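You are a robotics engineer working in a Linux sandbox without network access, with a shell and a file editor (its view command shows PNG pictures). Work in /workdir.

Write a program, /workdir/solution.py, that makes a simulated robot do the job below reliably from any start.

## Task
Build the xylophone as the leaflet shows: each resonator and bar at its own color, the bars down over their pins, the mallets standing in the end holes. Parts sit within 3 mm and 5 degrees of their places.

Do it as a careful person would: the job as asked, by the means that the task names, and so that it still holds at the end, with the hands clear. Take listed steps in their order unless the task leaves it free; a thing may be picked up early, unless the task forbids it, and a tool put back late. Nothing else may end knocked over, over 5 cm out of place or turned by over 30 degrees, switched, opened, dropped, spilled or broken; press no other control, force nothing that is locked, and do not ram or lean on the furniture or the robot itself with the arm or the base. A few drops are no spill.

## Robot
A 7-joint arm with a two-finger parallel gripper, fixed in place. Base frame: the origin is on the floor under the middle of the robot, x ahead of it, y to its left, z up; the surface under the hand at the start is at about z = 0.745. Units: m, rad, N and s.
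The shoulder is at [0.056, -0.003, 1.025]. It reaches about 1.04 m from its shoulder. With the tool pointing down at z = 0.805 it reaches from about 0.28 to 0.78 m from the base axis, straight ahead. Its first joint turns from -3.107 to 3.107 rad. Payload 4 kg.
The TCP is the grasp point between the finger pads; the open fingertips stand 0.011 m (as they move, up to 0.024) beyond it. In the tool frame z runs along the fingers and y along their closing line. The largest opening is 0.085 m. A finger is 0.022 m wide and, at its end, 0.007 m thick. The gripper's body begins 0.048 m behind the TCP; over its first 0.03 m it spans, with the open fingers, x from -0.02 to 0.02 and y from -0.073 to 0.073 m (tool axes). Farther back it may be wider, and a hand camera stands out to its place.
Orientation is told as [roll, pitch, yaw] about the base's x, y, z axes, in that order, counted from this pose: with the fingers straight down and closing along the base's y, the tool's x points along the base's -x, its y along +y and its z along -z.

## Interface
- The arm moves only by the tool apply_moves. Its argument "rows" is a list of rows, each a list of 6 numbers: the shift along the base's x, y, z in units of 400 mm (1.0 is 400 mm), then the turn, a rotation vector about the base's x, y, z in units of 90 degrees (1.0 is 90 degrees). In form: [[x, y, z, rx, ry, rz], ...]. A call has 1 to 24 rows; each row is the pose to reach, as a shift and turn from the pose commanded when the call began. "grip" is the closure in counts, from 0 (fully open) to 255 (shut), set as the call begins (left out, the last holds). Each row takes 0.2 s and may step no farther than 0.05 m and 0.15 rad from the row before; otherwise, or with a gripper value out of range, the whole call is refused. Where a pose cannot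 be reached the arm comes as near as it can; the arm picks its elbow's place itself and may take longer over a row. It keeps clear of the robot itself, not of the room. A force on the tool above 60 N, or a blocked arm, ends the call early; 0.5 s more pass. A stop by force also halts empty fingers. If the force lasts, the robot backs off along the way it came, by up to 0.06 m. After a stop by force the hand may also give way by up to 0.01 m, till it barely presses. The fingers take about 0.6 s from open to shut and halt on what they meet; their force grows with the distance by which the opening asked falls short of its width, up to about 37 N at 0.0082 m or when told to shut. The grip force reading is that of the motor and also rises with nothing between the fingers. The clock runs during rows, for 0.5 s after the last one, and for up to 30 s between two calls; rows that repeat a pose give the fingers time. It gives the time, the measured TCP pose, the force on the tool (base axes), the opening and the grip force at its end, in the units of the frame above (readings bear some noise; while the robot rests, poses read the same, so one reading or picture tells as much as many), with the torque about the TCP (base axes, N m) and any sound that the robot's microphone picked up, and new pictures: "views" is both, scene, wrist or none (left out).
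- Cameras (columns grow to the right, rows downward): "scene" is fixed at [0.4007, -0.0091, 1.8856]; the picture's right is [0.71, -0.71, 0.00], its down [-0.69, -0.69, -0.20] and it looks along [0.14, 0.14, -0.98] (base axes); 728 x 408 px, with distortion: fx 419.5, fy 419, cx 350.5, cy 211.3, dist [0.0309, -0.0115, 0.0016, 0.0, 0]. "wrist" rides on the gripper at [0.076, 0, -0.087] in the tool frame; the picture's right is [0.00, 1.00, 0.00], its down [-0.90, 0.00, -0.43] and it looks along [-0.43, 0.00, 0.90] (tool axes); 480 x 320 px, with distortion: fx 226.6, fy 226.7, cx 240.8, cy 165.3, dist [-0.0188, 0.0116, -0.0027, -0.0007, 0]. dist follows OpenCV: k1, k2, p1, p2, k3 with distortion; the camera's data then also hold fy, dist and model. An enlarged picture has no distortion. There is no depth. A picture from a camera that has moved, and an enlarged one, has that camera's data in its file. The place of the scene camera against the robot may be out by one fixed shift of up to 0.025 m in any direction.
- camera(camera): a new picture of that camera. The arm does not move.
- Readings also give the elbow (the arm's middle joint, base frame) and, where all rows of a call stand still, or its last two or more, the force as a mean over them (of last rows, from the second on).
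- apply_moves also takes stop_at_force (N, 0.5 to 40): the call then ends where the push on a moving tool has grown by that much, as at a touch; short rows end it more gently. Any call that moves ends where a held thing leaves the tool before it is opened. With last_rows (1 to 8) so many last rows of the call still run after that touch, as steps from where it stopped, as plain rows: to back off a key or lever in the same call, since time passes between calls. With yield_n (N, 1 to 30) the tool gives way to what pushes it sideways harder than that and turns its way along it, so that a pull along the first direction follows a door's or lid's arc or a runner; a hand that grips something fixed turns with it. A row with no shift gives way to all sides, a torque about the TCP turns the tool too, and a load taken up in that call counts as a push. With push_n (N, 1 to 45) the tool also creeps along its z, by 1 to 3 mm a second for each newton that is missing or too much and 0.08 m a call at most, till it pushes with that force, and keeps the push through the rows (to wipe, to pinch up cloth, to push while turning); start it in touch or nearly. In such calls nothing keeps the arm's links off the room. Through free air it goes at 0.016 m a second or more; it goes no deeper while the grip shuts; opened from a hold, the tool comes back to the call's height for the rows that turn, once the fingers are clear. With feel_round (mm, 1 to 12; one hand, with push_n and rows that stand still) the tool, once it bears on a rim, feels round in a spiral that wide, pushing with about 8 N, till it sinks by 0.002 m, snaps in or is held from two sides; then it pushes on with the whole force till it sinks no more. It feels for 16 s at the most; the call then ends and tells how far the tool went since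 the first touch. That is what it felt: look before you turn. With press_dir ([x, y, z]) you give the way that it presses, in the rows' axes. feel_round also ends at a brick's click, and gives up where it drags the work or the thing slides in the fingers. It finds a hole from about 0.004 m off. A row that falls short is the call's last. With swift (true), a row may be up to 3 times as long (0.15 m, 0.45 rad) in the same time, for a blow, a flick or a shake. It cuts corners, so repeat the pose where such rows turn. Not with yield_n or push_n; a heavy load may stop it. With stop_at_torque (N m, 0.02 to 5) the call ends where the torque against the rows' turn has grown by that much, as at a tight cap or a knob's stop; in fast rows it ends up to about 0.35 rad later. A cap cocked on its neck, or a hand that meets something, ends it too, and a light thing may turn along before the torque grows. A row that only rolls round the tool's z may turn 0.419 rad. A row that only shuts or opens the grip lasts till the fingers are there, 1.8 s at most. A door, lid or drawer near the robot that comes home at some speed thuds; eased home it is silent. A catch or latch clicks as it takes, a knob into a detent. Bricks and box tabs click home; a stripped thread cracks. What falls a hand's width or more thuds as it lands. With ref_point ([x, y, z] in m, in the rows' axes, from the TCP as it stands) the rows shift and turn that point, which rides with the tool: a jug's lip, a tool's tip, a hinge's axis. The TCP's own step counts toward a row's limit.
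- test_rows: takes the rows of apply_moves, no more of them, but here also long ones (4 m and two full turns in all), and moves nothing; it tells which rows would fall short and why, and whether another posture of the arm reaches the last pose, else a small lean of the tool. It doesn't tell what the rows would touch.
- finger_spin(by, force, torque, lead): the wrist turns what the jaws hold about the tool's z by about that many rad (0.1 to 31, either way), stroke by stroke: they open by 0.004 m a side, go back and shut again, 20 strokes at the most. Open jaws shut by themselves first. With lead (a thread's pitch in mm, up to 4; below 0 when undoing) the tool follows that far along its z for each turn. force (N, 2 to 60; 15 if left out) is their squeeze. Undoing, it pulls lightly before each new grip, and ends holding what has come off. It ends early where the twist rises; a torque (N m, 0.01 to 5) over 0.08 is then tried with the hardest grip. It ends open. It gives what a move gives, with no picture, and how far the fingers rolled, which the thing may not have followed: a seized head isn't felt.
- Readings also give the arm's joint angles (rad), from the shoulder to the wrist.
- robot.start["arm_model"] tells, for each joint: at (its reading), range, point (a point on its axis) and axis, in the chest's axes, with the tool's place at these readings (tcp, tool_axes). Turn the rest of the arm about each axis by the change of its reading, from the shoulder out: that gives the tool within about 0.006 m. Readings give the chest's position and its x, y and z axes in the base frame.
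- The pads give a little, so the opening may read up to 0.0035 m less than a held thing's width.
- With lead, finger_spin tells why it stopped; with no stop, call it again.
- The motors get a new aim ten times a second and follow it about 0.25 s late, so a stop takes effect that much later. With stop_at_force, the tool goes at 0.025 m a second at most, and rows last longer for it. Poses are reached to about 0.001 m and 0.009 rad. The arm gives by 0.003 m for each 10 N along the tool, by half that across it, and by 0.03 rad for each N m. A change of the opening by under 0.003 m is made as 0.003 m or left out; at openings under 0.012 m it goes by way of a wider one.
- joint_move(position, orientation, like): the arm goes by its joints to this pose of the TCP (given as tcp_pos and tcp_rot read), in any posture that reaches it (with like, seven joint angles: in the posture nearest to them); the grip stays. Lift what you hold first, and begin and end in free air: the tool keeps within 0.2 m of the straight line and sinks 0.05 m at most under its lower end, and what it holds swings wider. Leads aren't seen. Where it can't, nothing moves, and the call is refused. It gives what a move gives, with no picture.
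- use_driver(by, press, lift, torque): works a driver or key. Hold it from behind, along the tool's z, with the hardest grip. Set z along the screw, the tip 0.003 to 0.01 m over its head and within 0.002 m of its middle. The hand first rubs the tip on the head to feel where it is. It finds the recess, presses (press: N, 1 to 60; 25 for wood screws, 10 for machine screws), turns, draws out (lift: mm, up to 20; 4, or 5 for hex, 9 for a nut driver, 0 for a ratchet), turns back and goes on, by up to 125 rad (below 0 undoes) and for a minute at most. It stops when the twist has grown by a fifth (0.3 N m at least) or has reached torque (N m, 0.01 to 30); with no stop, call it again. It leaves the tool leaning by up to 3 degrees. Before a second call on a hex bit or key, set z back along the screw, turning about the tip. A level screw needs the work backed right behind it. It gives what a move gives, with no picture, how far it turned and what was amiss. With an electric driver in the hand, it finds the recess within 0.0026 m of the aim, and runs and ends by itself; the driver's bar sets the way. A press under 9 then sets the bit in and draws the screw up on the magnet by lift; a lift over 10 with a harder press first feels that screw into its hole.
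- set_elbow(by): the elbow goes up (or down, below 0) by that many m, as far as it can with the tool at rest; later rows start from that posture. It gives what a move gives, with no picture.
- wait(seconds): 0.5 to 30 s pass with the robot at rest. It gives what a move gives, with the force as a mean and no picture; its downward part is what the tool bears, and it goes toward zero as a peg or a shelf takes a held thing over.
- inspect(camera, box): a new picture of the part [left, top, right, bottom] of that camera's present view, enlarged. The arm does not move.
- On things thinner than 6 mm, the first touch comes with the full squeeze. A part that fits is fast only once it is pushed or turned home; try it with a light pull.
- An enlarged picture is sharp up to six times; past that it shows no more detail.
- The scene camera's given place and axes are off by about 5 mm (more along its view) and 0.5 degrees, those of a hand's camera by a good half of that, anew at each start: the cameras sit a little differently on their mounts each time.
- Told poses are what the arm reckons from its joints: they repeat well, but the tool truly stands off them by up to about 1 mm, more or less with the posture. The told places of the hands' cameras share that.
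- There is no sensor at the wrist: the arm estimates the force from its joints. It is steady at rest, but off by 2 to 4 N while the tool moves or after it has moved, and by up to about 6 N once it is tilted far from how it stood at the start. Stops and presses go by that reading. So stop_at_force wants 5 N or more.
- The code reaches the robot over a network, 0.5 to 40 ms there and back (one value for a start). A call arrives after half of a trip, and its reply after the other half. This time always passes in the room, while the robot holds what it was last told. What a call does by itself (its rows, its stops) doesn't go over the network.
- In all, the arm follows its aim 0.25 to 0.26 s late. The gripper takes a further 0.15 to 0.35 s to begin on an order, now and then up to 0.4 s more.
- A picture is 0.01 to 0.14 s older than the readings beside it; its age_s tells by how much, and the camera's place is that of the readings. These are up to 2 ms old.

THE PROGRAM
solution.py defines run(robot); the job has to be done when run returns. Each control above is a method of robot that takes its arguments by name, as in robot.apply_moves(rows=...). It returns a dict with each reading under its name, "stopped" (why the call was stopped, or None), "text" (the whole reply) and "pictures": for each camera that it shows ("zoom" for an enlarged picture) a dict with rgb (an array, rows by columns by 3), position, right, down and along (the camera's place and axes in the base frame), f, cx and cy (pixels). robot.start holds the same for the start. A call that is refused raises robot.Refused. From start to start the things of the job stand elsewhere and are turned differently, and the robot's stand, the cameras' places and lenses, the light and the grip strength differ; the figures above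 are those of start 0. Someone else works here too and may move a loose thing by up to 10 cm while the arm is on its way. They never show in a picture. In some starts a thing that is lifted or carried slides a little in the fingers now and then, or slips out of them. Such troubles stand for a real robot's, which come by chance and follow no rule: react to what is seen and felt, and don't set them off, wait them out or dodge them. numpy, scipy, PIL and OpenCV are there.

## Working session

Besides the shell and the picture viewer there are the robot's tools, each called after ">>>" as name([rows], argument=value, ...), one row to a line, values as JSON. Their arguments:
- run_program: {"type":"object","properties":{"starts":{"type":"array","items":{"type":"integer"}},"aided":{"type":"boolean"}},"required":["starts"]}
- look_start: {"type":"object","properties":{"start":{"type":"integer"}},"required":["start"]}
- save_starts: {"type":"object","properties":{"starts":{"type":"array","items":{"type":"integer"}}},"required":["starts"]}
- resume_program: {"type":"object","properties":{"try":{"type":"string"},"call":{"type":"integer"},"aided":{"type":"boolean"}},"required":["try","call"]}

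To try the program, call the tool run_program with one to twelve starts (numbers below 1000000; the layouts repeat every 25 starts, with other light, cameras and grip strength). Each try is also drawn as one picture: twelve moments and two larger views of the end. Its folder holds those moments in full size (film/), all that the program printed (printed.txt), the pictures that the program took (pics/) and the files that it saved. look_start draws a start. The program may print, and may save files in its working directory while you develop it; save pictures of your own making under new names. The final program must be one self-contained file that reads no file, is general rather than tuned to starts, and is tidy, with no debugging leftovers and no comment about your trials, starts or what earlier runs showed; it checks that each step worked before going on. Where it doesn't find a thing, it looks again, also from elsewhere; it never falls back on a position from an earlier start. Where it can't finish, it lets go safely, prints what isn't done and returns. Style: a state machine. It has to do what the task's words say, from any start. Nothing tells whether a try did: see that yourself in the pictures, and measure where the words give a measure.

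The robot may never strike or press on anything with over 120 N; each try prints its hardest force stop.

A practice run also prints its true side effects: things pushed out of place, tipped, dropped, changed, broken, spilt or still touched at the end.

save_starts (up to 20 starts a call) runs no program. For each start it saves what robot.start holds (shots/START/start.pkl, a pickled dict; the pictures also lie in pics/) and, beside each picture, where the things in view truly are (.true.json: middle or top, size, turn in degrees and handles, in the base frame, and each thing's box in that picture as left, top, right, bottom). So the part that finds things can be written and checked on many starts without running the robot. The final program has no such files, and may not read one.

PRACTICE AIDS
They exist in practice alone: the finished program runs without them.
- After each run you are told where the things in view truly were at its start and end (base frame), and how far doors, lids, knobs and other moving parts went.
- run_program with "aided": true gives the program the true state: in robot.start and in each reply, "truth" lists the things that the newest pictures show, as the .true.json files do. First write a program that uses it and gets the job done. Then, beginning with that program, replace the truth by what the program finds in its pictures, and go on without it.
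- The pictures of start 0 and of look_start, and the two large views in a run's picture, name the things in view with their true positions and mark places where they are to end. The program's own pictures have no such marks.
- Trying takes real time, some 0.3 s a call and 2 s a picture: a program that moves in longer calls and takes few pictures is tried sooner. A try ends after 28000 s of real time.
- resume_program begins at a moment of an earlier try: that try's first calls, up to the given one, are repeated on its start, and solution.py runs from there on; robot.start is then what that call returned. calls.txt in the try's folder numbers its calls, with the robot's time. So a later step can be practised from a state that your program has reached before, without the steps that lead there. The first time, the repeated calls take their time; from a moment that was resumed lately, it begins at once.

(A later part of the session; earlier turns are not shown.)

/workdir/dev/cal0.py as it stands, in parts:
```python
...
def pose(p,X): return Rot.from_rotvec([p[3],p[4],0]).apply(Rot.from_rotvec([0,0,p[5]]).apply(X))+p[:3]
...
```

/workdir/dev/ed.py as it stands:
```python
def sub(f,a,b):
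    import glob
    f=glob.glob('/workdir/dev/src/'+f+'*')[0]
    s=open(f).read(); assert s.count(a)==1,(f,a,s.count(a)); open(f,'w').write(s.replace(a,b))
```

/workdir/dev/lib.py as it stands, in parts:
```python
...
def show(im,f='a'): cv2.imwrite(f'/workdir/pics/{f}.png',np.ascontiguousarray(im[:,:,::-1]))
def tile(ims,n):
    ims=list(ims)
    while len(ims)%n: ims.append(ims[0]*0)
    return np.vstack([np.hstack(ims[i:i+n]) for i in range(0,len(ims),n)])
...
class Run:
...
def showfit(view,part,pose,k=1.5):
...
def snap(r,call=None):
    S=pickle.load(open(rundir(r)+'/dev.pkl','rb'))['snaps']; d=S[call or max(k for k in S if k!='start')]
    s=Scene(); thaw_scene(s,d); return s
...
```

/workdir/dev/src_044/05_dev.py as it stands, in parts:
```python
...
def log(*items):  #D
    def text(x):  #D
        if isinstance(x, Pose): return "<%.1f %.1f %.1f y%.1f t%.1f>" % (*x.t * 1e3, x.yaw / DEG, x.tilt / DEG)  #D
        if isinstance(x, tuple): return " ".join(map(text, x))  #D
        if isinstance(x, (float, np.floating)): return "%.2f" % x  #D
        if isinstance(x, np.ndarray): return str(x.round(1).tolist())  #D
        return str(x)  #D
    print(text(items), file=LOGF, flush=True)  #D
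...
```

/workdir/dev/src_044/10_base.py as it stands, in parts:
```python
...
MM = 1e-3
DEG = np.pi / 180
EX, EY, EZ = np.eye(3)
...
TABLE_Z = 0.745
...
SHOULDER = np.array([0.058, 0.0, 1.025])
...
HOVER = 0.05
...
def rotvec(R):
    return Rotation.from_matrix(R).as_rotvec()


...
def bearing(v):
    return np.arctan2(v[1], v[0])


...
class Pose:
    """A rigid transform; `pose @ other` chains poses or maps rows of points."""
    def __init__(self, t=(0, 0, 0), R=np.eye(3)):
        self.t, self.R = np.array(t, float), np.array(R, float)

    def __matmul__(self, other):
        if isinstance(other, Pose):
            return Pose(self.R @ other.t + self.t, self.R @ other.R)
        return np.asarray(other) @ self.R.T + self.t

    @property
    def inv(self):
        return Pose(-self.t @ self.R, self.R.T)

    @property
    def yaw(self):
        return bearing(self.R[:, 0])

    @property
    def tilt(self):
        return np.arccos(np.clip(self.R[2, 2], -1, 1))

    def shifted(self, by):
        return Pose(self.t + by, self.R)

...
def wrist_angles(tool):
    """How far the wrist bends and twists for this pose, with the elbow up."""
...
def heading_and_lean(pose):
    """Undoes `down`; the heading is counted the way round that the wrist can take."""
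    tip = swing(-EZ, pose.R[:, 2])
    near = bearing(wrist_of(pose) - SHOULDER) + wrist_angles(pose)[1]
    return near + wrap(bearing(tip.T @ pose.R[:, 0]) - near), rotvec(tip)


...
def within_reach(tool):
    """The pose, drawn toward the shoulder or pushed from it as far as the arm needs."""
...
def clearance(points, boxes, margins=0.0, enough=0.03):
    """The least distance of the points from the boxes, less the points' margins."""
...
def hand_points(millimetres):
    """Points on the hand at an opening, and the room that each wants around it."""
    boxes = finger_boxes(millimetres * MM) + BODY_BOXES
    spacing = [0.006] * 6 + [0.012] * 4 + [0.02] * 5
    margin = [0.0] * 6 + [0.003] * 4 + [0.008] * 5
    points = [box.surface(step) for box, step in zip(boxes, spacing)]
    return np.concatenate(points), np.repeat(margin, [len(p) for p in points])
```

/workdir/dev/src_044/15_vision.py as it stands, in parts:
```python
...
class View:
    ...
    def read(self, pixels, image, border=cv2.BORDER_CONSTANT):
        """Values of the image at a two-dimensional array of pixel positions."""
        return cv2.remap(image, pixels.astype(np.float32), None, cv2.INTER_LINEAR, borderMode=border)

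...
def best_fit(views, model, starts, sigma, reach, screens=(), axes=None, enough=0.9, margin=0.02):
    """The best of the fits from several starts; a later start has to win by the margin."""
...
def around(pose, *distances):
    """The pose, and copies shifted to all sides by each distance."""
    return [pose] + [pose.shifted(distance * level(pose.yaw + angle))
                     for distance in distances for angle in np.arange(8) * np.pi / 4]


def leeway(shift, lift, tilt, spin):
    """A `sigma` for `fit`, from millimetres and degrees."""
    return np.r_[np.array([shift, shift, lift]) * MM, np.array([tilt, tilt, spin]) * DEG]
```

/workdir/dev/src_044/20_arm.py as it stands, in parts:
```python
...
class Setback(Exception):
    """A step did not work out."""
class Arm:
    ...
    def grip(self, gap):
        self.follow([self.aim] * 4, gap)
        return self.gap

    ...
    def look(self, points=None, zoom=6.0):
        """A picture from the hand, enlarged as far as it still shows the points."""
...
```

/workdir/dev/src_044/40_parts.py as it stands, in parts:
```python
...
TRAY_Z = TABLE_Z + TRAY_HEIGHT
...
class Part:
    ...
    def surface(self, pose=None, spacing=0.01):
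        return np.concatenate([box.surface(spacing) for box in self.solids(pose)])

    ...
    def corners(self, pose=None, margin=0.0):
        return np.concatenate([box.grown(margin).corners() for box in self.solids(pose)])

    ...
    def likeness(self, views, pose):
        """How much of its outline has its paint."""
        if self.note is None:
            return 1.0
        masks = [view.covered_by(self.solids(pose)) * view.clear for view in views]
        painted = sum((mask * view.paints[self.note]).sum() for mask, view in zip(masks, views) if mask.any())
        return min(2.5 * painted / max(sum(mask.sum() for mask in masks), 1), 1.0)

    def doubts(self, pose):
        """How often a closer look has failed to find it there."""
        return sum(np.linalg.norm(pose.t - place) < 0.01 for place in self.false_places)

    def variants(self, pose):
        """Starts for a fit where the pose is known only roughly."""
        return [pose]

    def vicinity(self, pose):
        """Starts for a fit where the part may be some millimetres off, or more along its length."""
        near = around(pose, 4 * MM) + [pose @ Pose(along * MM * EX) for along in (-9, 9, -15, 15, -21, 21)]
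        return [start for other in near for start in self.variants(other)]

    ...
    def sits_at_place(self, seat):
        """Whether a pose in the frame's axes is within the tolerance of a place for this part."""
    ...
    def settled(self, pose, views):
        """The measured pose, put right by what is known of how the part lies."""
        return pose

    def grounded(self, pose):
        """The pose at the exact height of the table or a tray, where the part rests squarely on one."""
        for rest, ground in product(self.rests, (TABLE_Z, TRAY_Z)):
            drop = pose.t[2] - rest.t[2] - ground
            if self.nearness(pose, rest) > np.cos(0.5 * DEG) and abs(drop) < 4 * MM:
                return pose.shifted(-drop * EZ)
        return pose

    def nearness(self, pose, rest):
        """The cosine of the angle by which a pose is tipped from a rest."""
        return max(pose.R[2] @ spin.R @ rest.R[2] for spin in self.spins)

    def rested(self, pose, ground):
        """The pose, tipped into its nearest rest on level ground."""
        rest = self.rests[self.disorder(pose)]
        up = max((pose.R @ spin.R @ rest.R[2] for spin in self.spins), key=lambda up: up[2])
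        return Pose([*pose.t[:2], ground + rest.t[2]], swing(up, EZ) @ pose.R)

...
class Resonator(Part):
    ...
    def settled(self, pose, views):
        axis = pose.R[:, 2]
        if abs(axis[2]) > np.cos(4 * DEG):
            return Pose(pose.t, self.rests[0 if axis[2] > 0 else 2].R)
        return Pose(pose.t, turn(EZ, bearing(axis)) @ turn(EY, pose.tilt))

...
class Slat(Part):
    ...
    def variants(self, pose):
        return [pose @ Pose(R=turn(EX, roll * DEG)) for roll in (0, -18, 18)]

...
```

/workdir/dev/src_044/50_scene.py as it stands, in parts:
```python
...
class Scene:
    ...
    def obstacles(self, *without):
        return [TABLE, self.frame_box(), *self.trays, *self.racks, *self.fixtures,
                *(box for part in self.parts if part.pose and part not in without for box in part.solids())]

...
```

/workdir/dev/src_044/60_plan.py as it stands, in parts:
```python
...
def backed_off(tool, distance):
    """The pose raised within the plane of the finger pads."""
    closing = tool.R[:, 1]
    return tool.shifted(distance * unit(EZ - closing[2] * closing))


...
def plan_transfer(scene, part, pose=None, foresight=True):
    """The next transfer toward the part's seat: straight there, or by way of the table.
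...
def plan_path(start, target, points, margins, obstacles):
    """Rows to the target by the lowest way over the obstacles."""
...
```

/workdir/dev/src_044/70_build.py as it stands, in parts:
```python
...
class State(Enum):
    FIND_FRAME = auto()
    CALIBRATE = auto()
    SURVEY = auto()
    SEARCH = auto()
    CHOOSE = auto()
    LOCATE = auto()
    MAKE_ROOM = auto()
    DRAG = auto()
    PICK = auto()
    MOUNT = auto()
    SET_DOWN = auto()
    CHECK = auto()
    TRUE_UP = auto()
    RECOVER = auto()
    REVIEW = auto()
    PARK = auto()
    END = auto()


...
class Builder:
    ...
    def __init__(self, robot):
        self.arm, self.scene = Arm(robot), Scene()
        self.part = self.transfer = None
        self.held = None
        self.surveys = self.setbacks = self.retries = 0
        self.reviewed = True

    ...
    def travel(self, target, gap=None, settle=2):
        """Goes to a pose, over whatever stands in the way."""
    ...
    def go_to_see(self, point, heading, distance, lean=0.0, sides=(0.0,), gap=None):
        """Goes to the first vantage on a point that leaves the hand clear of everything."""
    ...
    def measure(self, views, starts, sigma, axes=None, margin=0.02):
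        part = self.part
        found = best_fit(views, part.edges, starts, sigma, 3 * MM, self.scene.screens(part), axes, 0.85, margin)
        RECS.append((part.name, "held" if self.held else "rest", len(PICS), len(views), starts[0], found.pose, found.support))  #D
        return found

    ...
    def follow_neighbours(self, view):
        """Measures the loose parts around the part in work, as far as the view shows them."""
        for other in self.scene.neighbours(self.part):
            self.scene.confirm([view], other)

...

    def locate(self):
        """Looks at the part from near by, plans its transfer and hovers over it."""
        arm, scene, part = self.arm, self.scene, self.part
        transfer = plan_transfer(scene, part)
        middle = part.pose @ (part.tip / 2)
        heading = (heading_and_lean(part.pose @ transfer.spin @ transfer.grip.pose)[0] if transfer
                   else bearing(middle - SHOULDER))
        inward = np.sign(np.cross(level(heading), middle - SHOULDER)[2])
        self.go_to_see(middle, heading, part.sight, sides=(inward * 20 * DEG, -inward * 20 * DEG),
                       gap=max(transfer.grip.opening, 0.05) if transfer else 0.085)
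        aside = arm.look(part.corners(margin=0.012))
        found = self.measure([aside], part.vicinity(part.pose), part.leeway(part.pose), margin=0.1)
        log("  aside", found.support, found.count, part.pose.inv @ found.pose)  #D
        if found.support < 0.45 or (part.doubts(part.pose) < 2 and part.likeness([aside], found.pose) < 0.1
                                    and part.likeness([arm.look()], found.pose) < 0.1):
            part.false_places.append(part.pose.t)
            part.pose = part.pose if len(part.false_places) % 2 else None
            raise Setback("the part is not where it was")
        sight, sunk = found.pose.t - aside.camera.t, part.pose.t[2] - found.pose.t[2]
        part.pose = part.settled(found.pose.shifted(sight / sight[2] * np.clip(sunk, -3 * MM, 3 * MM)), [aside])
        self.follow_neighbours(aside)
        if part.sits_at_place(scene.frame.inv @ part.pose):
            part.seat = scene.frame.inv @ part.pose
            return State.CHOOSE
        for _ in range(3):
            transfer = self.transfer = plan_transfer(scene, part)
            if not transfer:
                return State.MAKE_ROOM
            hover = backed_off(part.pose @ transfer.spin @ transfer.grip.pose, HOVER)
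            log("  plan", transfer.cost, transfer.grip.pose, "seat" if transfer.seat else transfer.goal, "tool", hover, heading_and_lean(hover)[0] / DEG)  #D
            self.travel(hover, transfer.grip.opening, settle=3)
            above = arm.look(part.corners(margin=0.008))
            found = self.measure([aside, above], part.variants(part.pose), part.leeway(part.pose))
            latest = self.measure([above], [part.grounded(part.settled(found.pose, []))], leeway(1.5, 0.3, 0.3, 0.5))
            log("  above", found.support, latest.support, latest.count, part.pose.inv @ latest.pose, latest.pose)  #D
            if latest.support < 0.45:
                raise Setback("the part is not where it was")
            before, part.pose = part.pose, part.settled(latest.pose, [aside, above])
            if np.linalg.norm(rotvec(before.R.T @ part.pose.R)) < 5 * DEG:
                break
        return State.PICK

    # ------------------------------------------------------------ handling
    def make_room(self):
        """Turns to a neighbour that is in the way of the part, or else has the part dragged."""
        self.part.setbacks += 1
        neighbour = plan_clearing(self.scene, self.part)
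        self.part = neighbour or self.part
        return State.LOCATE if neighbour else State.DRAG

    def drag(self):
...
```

View /workdir/runs/044_start199/film.png

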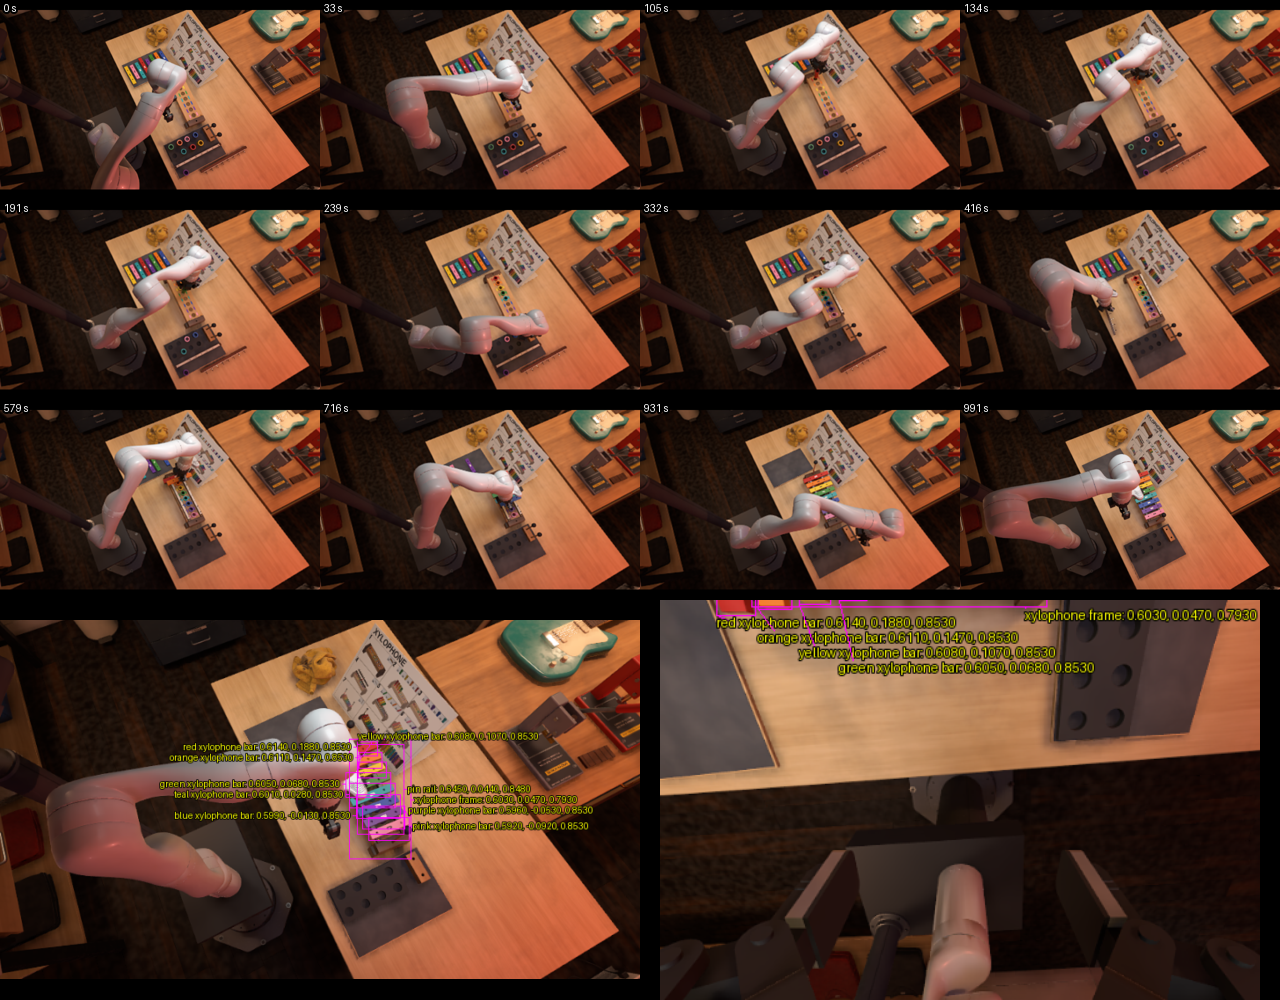

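```bash
cd /workdir/dev && cat src/15_vision.py | sed -n 1,300p; cat lib.py
```

```text
# ================================================================ pictures
def to_lab(rgb):
    return cv2.cvtColor(np.asarray(rgb, np.float32) / 255, cv2.COLOR_RGB2Lab)


def balanced(rgb):
    """The picture from 0 to 1, rid of the colour that the light casts on the table and trays nearby.

    Lamps differ far more from warm to cool than from green to magenta.
    """
    warm, magenta = np.array([(0.84, 0, -0.55), (0.55, 0, 0.84)])
    small = cv2.resize(rgb, (48, 32), interpolation=cv2.INTER_AREA) + 2.0
    light = small.max(axis=2)
    wood = (light > max(0.6 * np.percentile(light, 90), 90)) & (light < 250)
    lining = ~wood & (light > 40) & (light < 100)
    tint = np.log(small / np.where(wood[..., None], TABLE_WOOD, TRAY_LINING))
    tint, cast = tint - tint[..., 1:2], 0.2 * warm
    for warmer, greener, blur in ((0.5, 0.2, 12), (0.3, 0.1, 7), (0.2, 0.07, 5)):
        odd = np.hypot((tint - cast) @ warm / warmer, (tint - cast) @ magenta / greener)
        weight = (wood + lining / 2) * np.exp(-odd ** 2)
        total, share = (cv2.GaussianBlur(image, (0, 0), blur) for image in (weight[..., None] * tint, weight))
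        cast = np.clip((total + 0.05 * cast) / (share[..., None] + 0.05), (-0.15, 0, -0.5), (0.7, 0, 0.2))
    return np.float32(rgb * np.exp(-cv2.resize(cast, rgb.shape[1::-1])) / 255)


def told_camera(picture):
    axes = np.column_stack([picture[name] for name in ("right", "down", "along")])
    return Pose(picture["position"], Rotation.from_matrix(axes).as_matrix())


class View:
    """A picture without distortion, with the true pose of its camera."""

    def __init__(self, picture, camera, tool=None, gap=0.0):
        self.rgb = picture["rgb"]
        self.lab = to_lab(self.rgb)
        smooth = cv2.GaussianBlur(balanced(self.rgb), (0, 0), 0.7)
        self.hue, self.saturation, self.value = cv2.split(cv2.cvtColor(smooth, cv2.COLOR_RGB2HSV))
        self.f, self.centre = picture["f"], np.array([picture["cx"], picture["cy"]])
        self.camera, self.tool = camera, tool
        self.size = np.array(self.rgb.shape[1::-1])
        self.screens = [box.placed(tool) for box in finger_boxes(gap)] if tool else []
        self.clear = 1 - self.covered_by(self.screens)

    def project(self, points):
        local = self.camera.inv @ points
        return self.f * local[..., :2] / np.maximum(local[..., 2:], 1e-3) + self.centre

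    def covered_by(self, boxes):
        mask = np.zeros(self.rgb.shape[:2], np.float32)
        for box in boxes:
            pixels = np.clip(self.project(box.corners()), -9999, 9999).round().astype(np.int32)
            cv2.fillConvexPoly(mask, cv2.convexHull(pixels), 1.0)
        return mask

    def frames(self, points, border):
        pixels = self.project(points)
        return np.all((pixels > border) & (pixels < self.size - 1 - border), axis=-1)

    def sees(self, points, screens=()):
        seen = self.frames(points, 5)
        for box in [*self.screens, *screens]:
            seen &= ~box.hides(self.camera.t, points)
        return seen

    def read(self, pixels, image, border=cv2.BORDER_CONSTANT):
        """Values of the image at a two-dimensional array of pixel positions."""
        return cv2.remap(image, pixels.astype(np.float32), None, cv2.INTER_LINEAR, borderMode=border)

    def pixel_size(self, point):
        return (self.camera.inv @ point)[2] / self.f

    def hue_near(self, hue, spread):
        return ramp(np.abs(np.abs(np.abs(self.hue - hue) - 180) - 180), 1.5 * spread, 0.7 * spread)

    @cached_property
    def paints(self):
        """For each note, how much each pixel looks like its paint."""
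        return [self.hue_near(hue, spread) * np.interp(self.saturation, saturations, (0, 1, 1, 0))
                * ramp(self.value, dark, 1.6 * dark) for hue, spread, saturations, dark in PAINT_RANGE]

    @cached_property
    def wooden(self):
        return (self.hue_near(28, 16) > 0.5) & (np.abs(self.saturation - 0.46) < 0.26) & (self.value > 0.4)

    @cached_property
    def beside_wood(self):
        """Each pixel's saturation and brightness as shares of those of the table's wood."""
        wood = self.wooden if self.wooden.any() else ~self.wooden
        return [image / np.median(image[wood]) for image in (self.saturation, self.value)]

    def grey(self, darkest, lightest):
        """How grey each pixel is, within shares of the wood's brightness."""
        saturation, light = self.beside_wood
        return ramp(saturation, 0.85, 0.6) * (light > darkest) * (light < lightest)

    @cached_property
    def dark_brown(self):
        saturation, light = self.beside_wood
        return self.hue_near(16, 18) * ramp(saturation, 0.6, 0.85) * ramp(light, 0.7, 0.55)


def stands_out(image, size, limit):
    """How much brighter each pixel is than its neighbourhood, from -0.5 to 0.5."""
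    light = np.log(image + 0.03)
    return np.clip((light - cv2.blur(light, (size, size))) / limit, -1, 1) / 2


def grid_on(pose, half, step):
    """A grid of points on the xy plane of a pose; x runs along the rows."""
    x, y = (np.arange(-round(h / step), round(h / step) + 1) * step for h in half)
    return pose @ np.stack([*np.meshgrid(x, y), np.zeros((len(y), len(x)))], axis=-1)


class Survey:
    """Views of a patch of the table, merged on level planes to search for shapes."""
    STEP = 2 * MM

    def __init__(self, views, middle, half, known=()):
        self.views, self.middle, self.half = views, middle, half
        self.grid = grid_on(flat([*middle.t[:2], 0], middle.yaw), half, self.STEP)
        self.open = [view.clear for view in views]
        self.pass_over(known)

    def pass_over(self, boxes):
        """Leaves things that are already accounted for out of later searches."""
        self.open = [mask * (1 - view.covered_by(boxes)) for view, mask in zip(self.views, self.open)]

    def with_only(self, known):
        """The same survey, with nothing but these boxes passed over."""
        return Survey(self.views, self.middle, self.half, known)

    def fill(self, feature, shapes):
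        """The mean of feature(view) over each row of points."""
        total = seen = 0
        for view, mask in zip(self.views, self.open):
            pixels = view.project(shapes)
            total += view.read(pixels, np.float32(feature(view) * mask)).sum(axis=1)
            seen += view.read(pixels, mask).sum(axis=1)
        return total / np.maximum(seen, 1.5 * shapes.shape[1])

    def plan(self, feature, z):
        """The mean of feature(view) on the grid at height z."""
        ground = self.ground(z)
        corners = np.array([(0, 0), (-1, 0), (-1, -1), (0, -1)]) % ground.shape[1::-1]
        total = np.zeros((*ground.shape[:2], 2), np.float32)
        for view, mask in zip(self.views, self.open):
            local = view.camera.inv @ ground[corners[:, 1], corners[:, 0]]
            pixels = view.f * local[:, :2] / local[:, 2:] + view.centre
            warp = cv2.getPerspectiveTransform(np.float32(pixels), np.float32(corners))
            total += cv2.warpPerspective(np.float32(np.dstack([feature(view) * mask, mask])), warp,
                                         ground.shape[1::-1])
        return total[..., 0] / np.maximum(total[..., 1], 0.5)

    def ground(self, z):
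        return self.grid + z * EZ

    def search(self, clues, z, size, yaws=(0.0,), count=2, apart=0.02):
        """The poses of the best matches at height z; a clue is a feature and its pattern(x, y)."""
        plans = [self.plan(feature, z) for feature, _ in clues]
        ground, local = self.ground(z), grid_on(Pose(), (size, size), self.STEP)
        best, best_yaw = np.full(plans[0].shape, -np.inf), np.zeros(plans[0].shape)
        for yaw in yaws:
            x, y, _ = np.moveaxis(flat((0, 0, 0), yaw).inv @ local, -1, 0)
            score = sum(cv2.filter2D(plan, -1, np.float32(pattern(x, y)), borderType=cv2.BORDER_CONSTANT)
                        for plan, (_, pattern) in zip(plans, clues))
            best_yaw[score > best] = yaw
            best = np.maximum(best, score)
        matches = []
        for _ in range(count):
            at = np.unravel_index(best.argmax(), best.shape)
            if best[at] > 0.1:
                matches.append(flat(ground[at], self.middle.yaw + best_yaw[at]))
            best[np.linalg.norm(ground - ground[at], axis=-1) < apart] = -np.inf
        return matches


def contrast(inside, *outsides):
    """A pattern that gives the mean over `inside` less the means over the `outsides`."""
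    return inside / inside.sum() - sum(part / part.sum() for part in outsides) / max(len(outsides), 1)


def slab_pattern(long, wide, halo=0.006):
    def pattern(x, y):
        along, across = np.abs(x) - long, np.abs(y) - wide
        return contrast(ramp(np.maximum(along, across), 1 * MM, -1 * MM),
                        (along < 0) & (across > 2 * MM) & (across < halo),
                        (across < 0) & (along > 2 * MM) & (along < halo + 2 * MM))
    return pattern


def ring_pattern(*rings):
    """The first ring against the others; each is given by its two radii."""
    def pattern(x, y):
        radius = np.hypot(x, y)
        return contrast(*(ramp(radius, inner - MM, inner + MM) * ramp(radius, outer + MM, outer - MM)
                          for inner, outer in rings))
    return pattern


# ================================================================ fitting models to edges
@dataclass
class Edges:
    """Points on the borders of even faces, with the way along and the way into the face."""
    points: np.ndarray
    along: np.ndarray
    inward: np.ndarray
    face: np.ndarray

    @staticmethod
    def of(points, along, inward):
        along, inward = (np.broadcast_to(v, points.shape) for v in (along, inward))
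        return Edges(points, along, inward, np.zeros(len(points), int))

    @staticmethod
    def joined(pieces, one_face=False):
        """All the pieces; their faces stay apart unless they are to count as one."""
        pieces = [piece for piece in pieces if len(piece.points)] or [NO_EDGES]
        firsts = np.cumsum([0] + [piece.face.max(initial=0) + 1 for piece in pieces])
        faces = np.concatenate([piece.face + first for piece, first in zip(pieces, firsts)])
        columns = zip(*((piece.points, piece.along, piece.inward) for piece in pieces))
        return Edges(*map(np.concatenate, columns), faces * (not one_face))

    def __getitem__(self, keep):
        return Edges(self.points[keep], self.along[keep], self.inward[keep], self.face[keep])

    def placed(self, pose):
        return Edges(pose @ self.points, self.along @ pose.R.T, self.inward @ pose.R.T, self.face)


NO_EDGES = Edges.of(np.zeros((0, 3)), EX, EY)


def line(a, b, inward, count):
    a, b = np.array(a, float), np.array(b, float)
    share = (np.arange(count)[:, None] + 0.5) / count
    return Edges.of(a + share * (b - a), unit(b - a), inward)


def oblong(centre, half, counts):
    pieces = []
    for side in (-1, 1):
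        for along, across, long, wide, count in ((EX, EY, half[0], half[1], counts[0]),
                                                 (EY, EX, half[1], half[0], counts[1])):
            middle, reach = centre + side * wide * across, (long - 1 * MM) * along
            pieces.append(line(middle - reach, middle + reach, -side * across, count))
    return Edges.joined(pieces, one_face=True)


def circle(centre, radius, count, hole=False, middle=0.0, spread=np.pi):
    angle = middle + ((np.arange(count) + 0.5) / count * 2 - 1) * spread
    out = np.column_stack([np.cos(angle), np.sin(angle), np.zeros(count)])
    return Edges.of(centre + radius * out, np.cross(EZ, out), out if hole else -out)


def flanks(eye, half, bottom, counts):
    """The lower borders of those sides of a block that show from the eye."""
    pieces = []
    for across, along, count in ((1, 0, counts[0]), (0, 1, counts[1])):
        out, reach = np.eye(3)[across] * np.sign(eye[across]), np.eye(3)[along] * half[along]
        middle = out * half[across] + bottom * EZ
        if (eye - middle) @ out > 0:
            pieces.append(line(middle - reach, middle + reach, EZ, count))
    return Edges.joined(pieces)


def wall(eye, radius, low, high, count, foot=np.zeros(3)):
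    """The two outlines of an upright cylinder's wall."""
    sight = eye - foot
    spread = np.arccos(radius / max(np.hypot(*sight[:2]), radius))
    outs = [level(bearing(sight) + side * spread) for side in (-1, 1) if spread > 0.5]
    return Edges.joined([line(foot + radius * out + low * EZ, foot + radius * out + high * EZ, -out, count)
                         for out in outs])


def rim(eye, radius, z, inward, count):
    """The arc where the near side of an upright cylinder's wall ends."""
    spread = np.arccos(radius / max(np.hypot(*eye[:2]), radius))
    arc = circle(z * EZ, radius, count * (spread > 0.5), middle=bearing(eye), spread=0.8 * spread)
    return Edges.of(arc.points, arc.along, inward * EZ)


def clear_of_disc(edges, eye, radius, z):
    """The edges that a level disc on the z axis does not hide."""
    ray = eye - edges.points
    share = (z - edges.points[:, 2]) / ray[:, 2]
    crossing = edges.points + share[:, None] * ray
    return edges[(share < 0) | (share > 1) | (np.hypot(*crossing[:, :2].T) > radius)]


def find_edges(view, edges, reach):
    """Looks across each edge for where its face's colour ends: places, normals, strengths."""
    at = view.project(edges.points)
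    along = unit(view.project(edges.points + 0.1 * MM * edges.along) - at)
    normal = along[:, ::-1] * (1, -1)
    inside = view.project(edges.points + 0.1 * MM * edges.inward) - at
    normal *= np.where((normal * inside).sum(axis=1) > 0, -1, 1)[:, None]
    pad = 6
import pickle,glob,sys,time,os
import numpy as np,cv2
SRC=sorted(glob.glob('/workdir/dev/src/[0-9]*.py'))
for _f in SRC: exec(compile(open(_f).read(),_f,'exec'))
np.set_printoptions(precision=2,suppress=True,linewidth=150)
def mkview(v):
    return View(v,Pose(*v['cam']),Pose(*v['tool']),v.get('gap',.085))
def survey(s,run='010'):
    d=pickle.load(open(f'/workdir/runs/{run if s else "009"}_start{s}/survey.pkl','rb'))
    return [mkview(v) for v in d['views']],Pose(*d['F']),d['truth']
SETS=[0,2,3,7,12,13,17,18,20,1,6,16,21]
def show(im,f='a'): cv2.imwrite(f'/workdir/pics/{f}.png',np.ascontiguousarray(im[:,:,::-1]))
def tile(ims,n):
    ims=list(ims)
    while len(ims)%n: ims.append(ims[0]*0)
    return np.vstack([np.hstack(ims[i:i+n]) for i in range(0,len(ims),n)])
def overlay(view,pts,k=2,col=(0,255,0),im=None):
    if im is None: im=cv2.resize(view.rgb,None,fx=k,fy=k,interpolation=cv2.INTER_CUBIC)
    for p in view.project(np.atleast_2d(pts)):
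        if np.all(np.abs(p)<3000): cv2.circle(im,tuple(np.round(((p+.5)*k-.5)*16).astype(int)),14,col,-1,cv2.LINE_AA,4)
    return im
import json
def rundir(r): return glob.glob(f'/workdir/runs/{r}*')[0] if '_' not in r else f'/workdir/runs/{r}'
class Run:
    def __init__(s,r):
        s.dir=rundir(r); d=pickle.load(open(s.dir+'/dev.pkl','rb')); s.pics,s.recs=d['pics'],d['recs']
        s.files=sorted(glob.glob(s.dir+'/pics/*_zoom.png'),key=lambda f:int(os.path.basename(f).split('_')[0]))[-len(s.pics):]
    def view(s,i):
        f=s.files[i]; P=json.load(open(f[:-4]+'.json')); P['rgb']=cv2.imread(f)[:,:,::-1].copy()
        cam,tool,gap=s.pics[i]
        return View(P,Pose(*cam),Pose(*tool) if tool else None,gap)
    def rec(s,k):
        name,tag,n,nv,a,b,sup=s.recs[k]
        return partnamed(name),[s.view(i) for i in range(n-nv,n)],Pose(*a),Pose(*b),sup
def partnamed(name): return [p for p in Scene().parts if p.name==name][0]
def showfit(view,part,pose,k=1.5):
    e=part.edges(pose.inv@view.camera.t).placed(pose); e=e[view.sees(e.points)]
    im=cv2.resize(view.rgb,None,fx=k,fy=k,interpolation=cv2.INTER_CUBIC)
    if len(e.points):
        w=max(1e-3/view.pixel_size(pose.t),2); at,n,st=find_edges(view,e,w); miss=((view.project(e.points)-at)*n).sum(1)
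        good=(st>.5)&(np.abs(miss)<w/2)
        if good.any(): overlay(view,e.points[good],k,(0,255,0),im)
        if (~good).any(): overlay(view,e.points[~good],k,(0,200,255),im)
    return im
def resid(view,part,pose):
    """mean outward offset (mm) of each run of edge points"""
    E=part.edges(pose.inv@view.camera.t); e=E.placed(pose); ok=view.sees(e.points); e=e[ok];E=E[ok]
    ps=view.pixel_size(pose.t); w=max(1.5e-3/ps,2); at,n,st=find_edges(view,e,w)
    out=((at-view.project(e.points))*n).sum(1)*(view.camera.inv@e.points)[:,2]/view.f*1e3
    return E,out,st
def tri(*obs):
    A=np.zeros((3,3));b=np.zeros(3)
    for v,p in obs:
        d=unit(v.camera.R@np.r_[(np.array(p)-v.centre)/v.f,1]); M=np.eye(3)-np.outer(d,d); A+=M; b+=M@v.camera.t
    return np.linalg.solve(A,b)
def snap(r,call=None):
    S=pickle.load(open(rundir(r)+'/dev.pkl','rb'))['snaps']; d=S[call or max(k for k in S if k!='start')]
    s=Scene(); thaw_scene(s,d); return s
def ortho(view,pose,half,step=.1e-3):
    g=grid_on(pose,half,step)[::-1]; return view.read(view.project(g),view.rgb)
LOGF=open(os.devnull,'w') if os.environ.get('Q') else None
def views_after(r,call,n):
    R=Run(r); C=[int(l.split()[0]) for l in open(R.dir+'/calls.txt') if 'inspect' in l][-len(R.pics):]
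    return [R.view(i) for i,c in enumerate(C) if c>call][:n] if n<0 else [R.view(i) for i in [i for i,c in enumerate(C) if c>call][:n]]
def redo_search(r,call):
    s=snap(r,call); part=next(p for p in s.parts if p.lost and p.pose); V=views_after(r,call,3)
    t=time.time(); s.revise(Survey(V,Pose(np.r_[part.pose.t[:2],TABLE_Z+.04]),(.3,.3),[s.frame_box()])); print(r,call,'took %.1f'%(time.time()-t))
    return s,part,V
def why(s,part,n=8):
    obst=s.obstacles(part); names=['table','frame']+['tray']*len(s.trays)+['rack']*len(s.racks)+['fix']*len(s.fixtures)+[p.name for p in s.parts if p.pose and p is not part for b in p.solids()]
    out=[]
    for i,g in enumerate(part.grips()):
        for sp in part.spins:
            t=part.pose@sp@g.pose
            if not gripping(t): continue
            pts,m=hand_points(round(g.opening/MM)); pts=pts+(tip_depth(g.width)-tip_depth(g.opening))*EZ
            c=[min(clearance(backed_off(t,h)@pts,[b],m) for h in (0,.025,.05)) for b in obst]; j=int(np.argmin(c))
            out.append((round(c[j]/MM,1),names[j],'reach',in_reach(t),in_reach(backed_off(t,HOVER)),'grip',i,'cost %.1f'%g.cost,'lean %.0f'%(180-t.tilt/DEG),'tw %.0f'%(wrist_angles(t)[1]/DEG)))
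    for o in sorted(out,key=lambda o:-o[0]+100*(not(o[3] and o[4])))[:n]: print('  ',*o)
```

```bash
cd /workdir/dev && sed -n 300,400p src/15_vision.py; Q=1 python3 - <<'EOF'
from lib import *
ims=[]
for r,names in (('044_start157',['blue bar']),('044_start199',['pin rail'])):
    R=Run(r)
    for k,rec in enumerate(R.recs):
        if rec[0] in names and rec[1]=='rest' and rec[3]==1 and Pose(*rec[5]).R[2].max()<.998 and abs(Pose(*rec[5]).R[2]).max()<np.cos(3*DEG):
            part,V,a,b,sup=R.rec(k)
            print(r,k,'start tilt %.1f fit tilt %.1f sup %.2f'%(a.tilt/DEG,b.tilt/DEG,sup))
            sq=part.rested(b,TRAY_Z if 'bar' in rec[0] else TABLE_Z)
            f=best_fit(V,part.edges,around(sq,3*MM),leeway(4,0,0,2),3*MM)
            print('   square: sup %.2f'%f.support)
            if len(ims)<4: ims+= [showfit(V[0],part,b,1.3),showfit(V[0],part,f.pose,1.3)]
show(tile(ims,2))
EOF
```

```text
    pad = 6
    offsets = np.arange(-np.ceil(2 * reach) - pad, np.ceil(2 * reach) + pad + 1) / 2
    across = at[:, None] + normal[:, None] * offsets[:, None]
    profile = sum(view.read(across + k * along[:, None], view.lab, cv2.BORDER_REPLICATE)
                  for k in (-1, 0, 1)) / 3
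    slope = 2 * np.linalg.norm(gaussian_filter1d(profile, 1.7, axis=1, order=1), axis=2)
    before = np.roll(profile, 4, axis=1)
    usual = np.zeros((len(at), 3))
    sample = len(offsets) // 2 - int(min(reach, 3)) - 4
    for face in np.unique(edges.face):
        usual[edges.face == face] = np.median(profile[edges.face == face, sample], axis=0)
    odd = np.linalg.norm((before - usual[:, None]) * (0.7, 1, 1), axis=2)
    peak = (slope >= np.roll(slope, 1, axis=1)) & (slope > np.roll(slope, -1, axis=1))
    merit = peak * np.sqrt(slope) / (1 + (odd / 10) ** 2) / (1 + (offsets / reach) ** 2)
    rows, best = np.arange(len(at)), merit[:, pad:-pad].argmax(axis=1) + pad
    left, top, right = (slope[rows, best + k] for k in (-1, 0, 1))
    fine = np.clip((left - right) / (2 * np.minimum(left - 2 * top + right, -1e-6)), -0.5, 0.5)
    strength = ramp(top, 0.8, 2.8) * peak[rows, best] * (odd[rows, best] < 30)
    return at + normal * (offsets[best] + fine / 2)[:, None], normal, strength


@dataclass
class Fit:
    pose: Pose
    support: float = 0.0
    count: int = 0


def fit(views, model, start, sigma, reach, screens=(), axes=None):
    """The pose near `start` at which the model's edges lie on those of the views.

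    `model(eye)` gives the edges that show from a point in the model's axes; `sigma` is how far
    the start may be off, along and about the given axes or its own. The support is the share of
    the edges that are found; a long part gets little from its sides where its ends are missing.
    """
    sigma = np.maximum(np.array(sigma, float), 1e-7)
    step, support, count = np.zeros(6), 0.0, 0
    for search in (reach, reach / 2, 1 * MM, 1 * MM):
        pose, found, traits = start.nudged(step, axes), [], []
        for view in views:
            if view.frames(pose.t, -600):
                edges = model(pose.inv @ view.camera.t)
                edges = edges[view.sees(pose @ edges.points, screens)]
                if len(edges.points):
                    world = edges.placed(pose)
                    pixels = max(search / view.pixel_size(world.points.mean(axis=0)), 2.0)
                    at, normal, strength = find_edges(view, world, pixels)
                    found.append((view, edges.points, at, normal))
                    traits.append((strength, np.full(len(at), pixels), np.abs(edges.inward[:, 0]) > 0.7))
        count = sum(len(points) for _, points, _, _ in found)
        if count < 12:
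            return Fit(pose)
        strength, window, crosswise = map(np.concatenate, zip(*traits))

        def misses(trial):
            moved = start.nudged(trial, axes)
            return np.concatenate([((view.project(moved @ points) - at) * normal).sum(axis=1)
                                   for view, points, at, normal in found])

        miss = misses(step)
        slopes = np.column_stack([(misses(step + 1e-5 * e) - miss) / 1e-5 for e in np.eye(6)])
        for share in (0.6, 0.4, 0.25, 0.25):
            weight = strength / (1 + (miss / (share * window)) ** 2) ** 2 / (share * window) ** 2 / 4
            stiffness = slopes.T @ (slopes * weight[:, None]) + np.diag(sigma ** -2)
            step = step - np.linalg.solve(stiffness, slopes.T @ (weight * miss) + step / sigma ** 2)
            miss = misses(step)
        hits = strength * (np.abs(miss) < window / 2)
        support = min(hits.mean(), hits[crosswise].mean() + 0.3 if crosswise.sum() > 8 else 1)
    return Fit(start.nudged(step, axes), support, count)


def best_fit(views, model, starts, sigma, reach, screens=(), axes=None, enough=0.9, margin=0.02):
    """The best of the fits from several starts; a later start has to win by the margin."""
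    best = Fit(starts[0])
    for start in starts:
        found = fit(views, model, start, sigma, reach, screens, axes)
        if found.support > best.support + margin:
            best = found
        if best.support > enough:
            break
    return best


def around(pose, *distances):
    """The pose, and copies shifted to all sides by each distance."""
    return [pose] + [pose.shifted(distance * level(pose.yaw + angle))
                     for distance in distances for angle in np.arange(8) * np.pi / 4]


def leeway(shift, lift, tilt, spin):
    """A `sigma` for `fit`, from millimetres and degrees."""
    return np.r_[np.array([shift, shift, lift]) * MM, np.array([tilt, tilt, spin]) * DEG]
044_start157 97 start tilt 0.0 fit tilt 20.9 sup 0.92
   square: sup 0.76
044_start199 59 start tilt 90.0 fit tilt 99.4 sup 0.86
   square: sup 0.77
044_start199 60 start tilt 94.9 fit tilt 99.4 sup 0.84
   square: sup 0.70
044_start199 61 start tilt 94.1 fit tilt 99.4 sup 0.86
   square: sup 0.76
044_start199 62 start tilt 90.0 fit tilt 99.6 sup 0.88
   square: sup 0.77
```

View /workdir/pics/a.png

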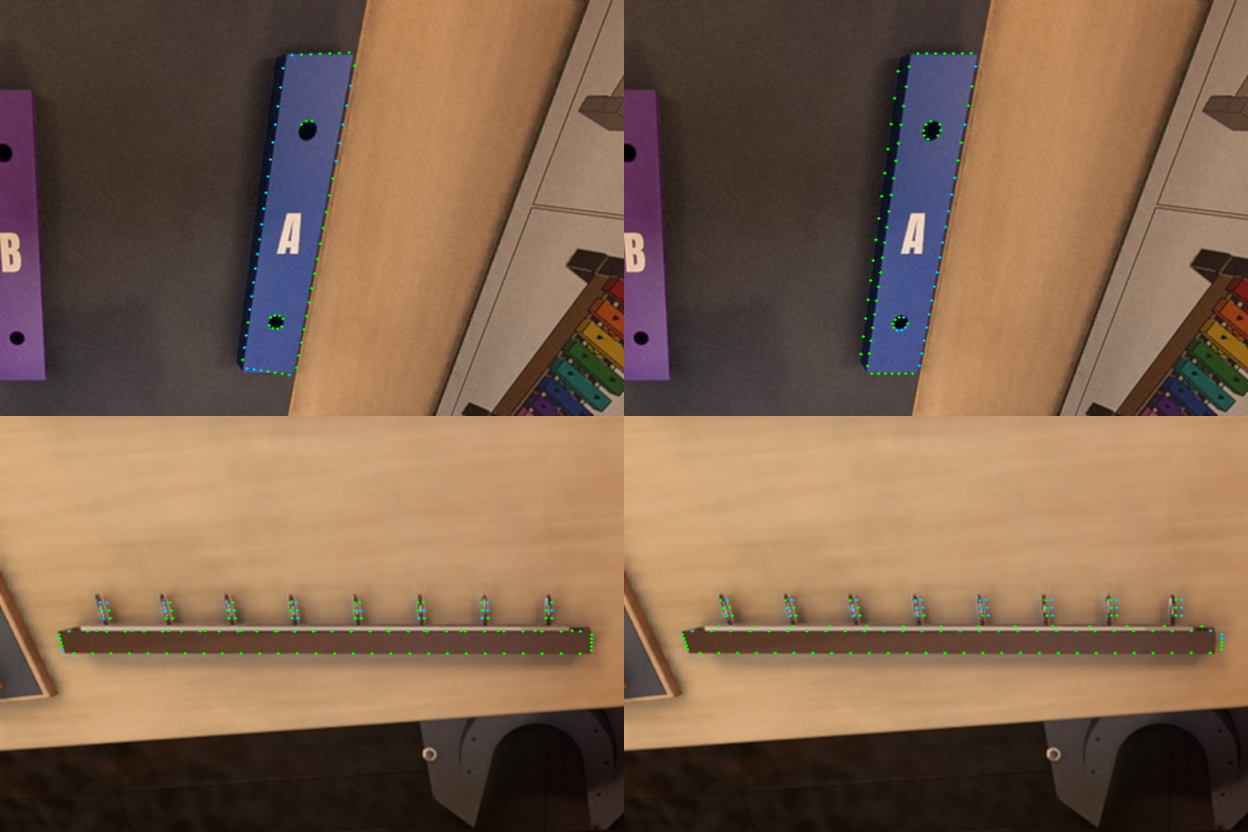

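```bash
cd /workdir/dev && python3 - <<'EOF'
from ed import sub
s=open('src/70_build.py').read()
a=s.index('    def locate(self):'); b=s.index('    # ------------------------------------------------------------ handling')
new='''    def locate(self):
        """Looks at the part from near by; from more sides where it lies askew or seems out of grasp."""
        arm, scene, part, last = self.arm, self.scene, self.part, self.part.pose
        transfer = plan_transfer(scene, part)
        middle = last @ (part.tip / 2)
        outward = bearing(middle - SHOULDER)
        heading = heading_and_lean(last @ transfer.spin @ transfer.grip.pose)[0] if transfer else outward
        inward = np.copysign(DEG, np.sin(outward - heading))
        views = self.views = []
        for twist, side in ((0, 20), (0, -20), (90, -20)):
            self.go_to_see(middle, heading + inward * twist, part.sight, sides=(inward * side, -inward * side),
                           gap=max(transfer.grip.opening, 0.05) if transfer else 0.085)
            views.append(arm.look(part.corners(margin=0.012)))
            found = self.measure(views, part.vicinity(last), part.leeway(last), margin=0.1)
            log("  aside", found.support, found.count, last.inv @ found.pose)  #D
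            if len(views) == 1:
                self.recognise(found)
                sight, sunk = found.pose.t - views[0].camera.t, last.t[2] - found.pose.t[2]
                found.pose = found.pose.shifted(sight / sight[2] * np.clip(sunk, -3 * MM, 3 * MM))
            if found.support > 0.45:
                part.pose = part.settled(found.pose, views)
            self.follow_neighbours(views[-1])
            if part.sits_at_place(scene.frame.inv @ part.pose):
                part.seat = scene.frame.inv @ part.pose
                return State.CHOOSE
            self.transfer = plan_transfer(scene, part)
            if self.transfer and not part.askew:
                break
        return State.APPROACH if self.transfer else State.MAKE_ROOM

    def recognise(self, found):
        """Makes sure that a fit has the part's edges and, unless that was doubted before, its paint."""
        part = self.part
        if found.support < 0.45 or (part.doubts(part.pose) < 2 and part.likeness(self.views, found.pose) < 0.1
                                    and part.likeness([self.arm.look()], found.pose) < 0.1):
            part.false_places.append(part.pose.t)
            part.pose = part.pose if len(part.false_places) % 2 else None
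            raise Setback("the part is not where it was")

    def approach(self):
        """Hovers over the part and looks once more; plans anew where it lies otherwise than thought."""
        arm, part = self.arm, self.part
        for tries_left in (2, 1, 0):
            transfer = self.transfer
            hover = backed_off(part.pose @ transfer.spin @ transfer.grip.pose, HOVER)
            log("  plan", transfer.cost, transfer.grip.pose, "seat" if transfer.seat else transfer.goal, "tool", hover, heading_and_lean(hover)[0] / DEG)  #D
            self.travel(hover, transfer.grip.opening, settle=3)
            above = arm.look(part.corners(margin=0.008))
            views = [*self.views, above]
            found = self.measure(views, part.variants(part.pose), part.leeway(part.pose))
            latest = self.measure([above], [part.grounded(part.settled(found.pose, []))], leeway(1.5, 0.3, 0.3, 0.5))
            log("  above", found.support, latest.support, latest.count, part.pose.inv @ latest.pose, latest.pose)  #D
            if latest.support < 0.45:
                raise Setback("the part is not where it was")
            before, part.pose = part.pose, part.settled(latest.pose, views)
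            if np.linalg.norm(rotvec(before.R.T @ part.pose.R)) < 5 * DEG or not tries_left:
                return State.PICK
            self.transfer = plan_transfer(self.scene, part)
            if not self.transfer:
                return State.MAKE_ROOM

'''
open('src/70_build.py','w').write(s[:a]+new+s[b:])
sub('70', "    MAKE_ROOM = auto()\n", "    APPROACH = auto()\n    MAKE_ROOM = auto()\n")
sub('70', '''        self.part = self.transfer = None
        self.held = None
''', '''        self.part = self.transfer = self.held = None
        self.views = []
''')
sub('40', '''    def grounded(self, pose):''', '''    @property
    def askew(self):
        """Whether it lies in none of the ways in which it would stay on level ground or in a stand."""
        return max(self.nearness(self.pose, rest) for rest in [Pose(), *self.rests]) < np.cos(self.LOOSE)

    def grounded(self, pose):''')
EOF
grep -n "LOOSE" src/*.py
```

```text
src/40_parts.py:141:        return max(self.nearness(self.pose, rest) for rest in [Pose(), *self.rests]) < np.cos(self.LOOSE)
```

```bash
cd /workdir/dev && sed -i 's/np.cos(self.LOOSE)/np.cos(4 * DEG)/' src/40_parts.py && Q=1 python3 - <<'EOF'
from lib import *
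s=snap('044_start199',241)
part=[p for p in s.parts if isinstance(p,Rail) and not p.seat][0]
part.pose=part.rested(part.pose,TABLE_Z)
tr=plan_transfer(s,part)
tool=part.pose@tr.spin@tr.grip.pose
held=tool.inv@(part.pose@tr.spin)
start=within_reach(tool.shifted(HOVER*EZ)); goal=(tr.goal@tr.grip.slant).shifted(HOVER/2*EZ)@held.inv
print(start.t,[np.round(np.array(x)/DEG) for x in heading_and_lean(start)],goal.t,[np.round(np.array(x)/DEG) for x in heading_and_lean(goal)])
pts,m=hand_points(44); load=part.surface(held,.012); pts=np.vstack([pts,load]); m=np.r_[m,np.zeros(len(load))]
ob=s.obstacles(part)
P=plan_path(start,goal,pts,m,ob); print(len(P))
for p in P[::3]: print(p.t, round(heading_and_lean(p)[0]/DEG), round(180-p.tilt/DEG), 'room %.1f'%(clearance(p@pts,ob,m)/MM), 'min r %.3f'%np.hypot(*((p@load)-SHOULDER).T[:2]).min(), np.round(np.array(wrist_angles(p))/DEG))
EOF
awk '$1>=250 && $1<=256' /workdir/runs/044_start199/calls.txt | cut -c1-150
```

```text
[0.34 0.06 0.82] [np.float64(-8.0), array([ 3., 20.,  0.])] [0.41 0.07 0.81] [np.float64(326.0), array([-40., -58.,   0.])]
62
[0.34 0.06 0.86] -8 20 room 30.0 min r 0.231 [ 57. -11.]
[0.34 0.06 0.9 ] 4 17 room 30.0 min r 0.249 [62. -2.]
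[0.34 0.07 0.9 ] 22 13 room 30.0 min r 0.255 [58. 11.]
[0.35 0.07 0.9 ] 39 10 room 30.0 min r 0.233 [54. 24.]
[0.35 0.07 0.9 ] 57 7 room 30.0 min r 0.189 [51. 36.]
[0.36 0.07 0.9 ] 74 8 room 30.0 min r 0.153 [47. 47.]
[0.36 0.07 0.9 ] 92 11 room 30.0 min r 0.142 [44. 57.]
[0.36 0.07 0.9 ] 109 14 room 30.0 min r 0.157 [42. 66.]
[0.37 0.07 0.9 ] 127 18 room 30.0 min r 0.195 [40. 73.]
[0.37 0.07 0.9 ] 144 23 room 30.0 min r 0.235 [39. 80.]
[0.38 0.08 0.9 ] 162 27 room 30.0 min r 0.277 [40. 86.]
[0.38 0.08 0.9 ] 179 32 room 30.0 min r 0.318 [41. 92.]
[0.39 0.08 0.9 ] 197 36 room 30.0 min r 0.338 [43. 99.]
[0.39 0.08 0.9 ] 215 41 room 24.6 min r 0.327 [ 45. 107.]
[0.39 0.08 0.9 ] 232 45 room 7.5 min r 0.295 [ 49. 115.]
[0.4  0.08 0.9 ] 250 50 room 0.3 min r 0.270 [ 52. 125.]
[0.4  0.09 0.9 ] 267 55 room 5.5 min r 0.251 [ 56. 136.]
[0.41 0.09 0.9 ] 285 59 room 24.4 min r 0.245 [ 60. 147.]
[0.41 0.09 0.9 ] 302 64 room 30.0 min r 0.254 [ 64. 159.]
[0.42 0.09 0.9 ] 320 68 room 30.0 min r 0.272 [ 68. 171.]
[0.41 0.08 0.84] 326 70 room 21.6 min r 0.275 [ 68. 162.]
250 474.0 s apply_moves
251 479.8 s apply_moves
252 485.1 s apply_moves
253 489.0 s apply_moves
254 489.0 s inspect
255 492.6 s apply_moves
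256 495.2 s apply_moves
```

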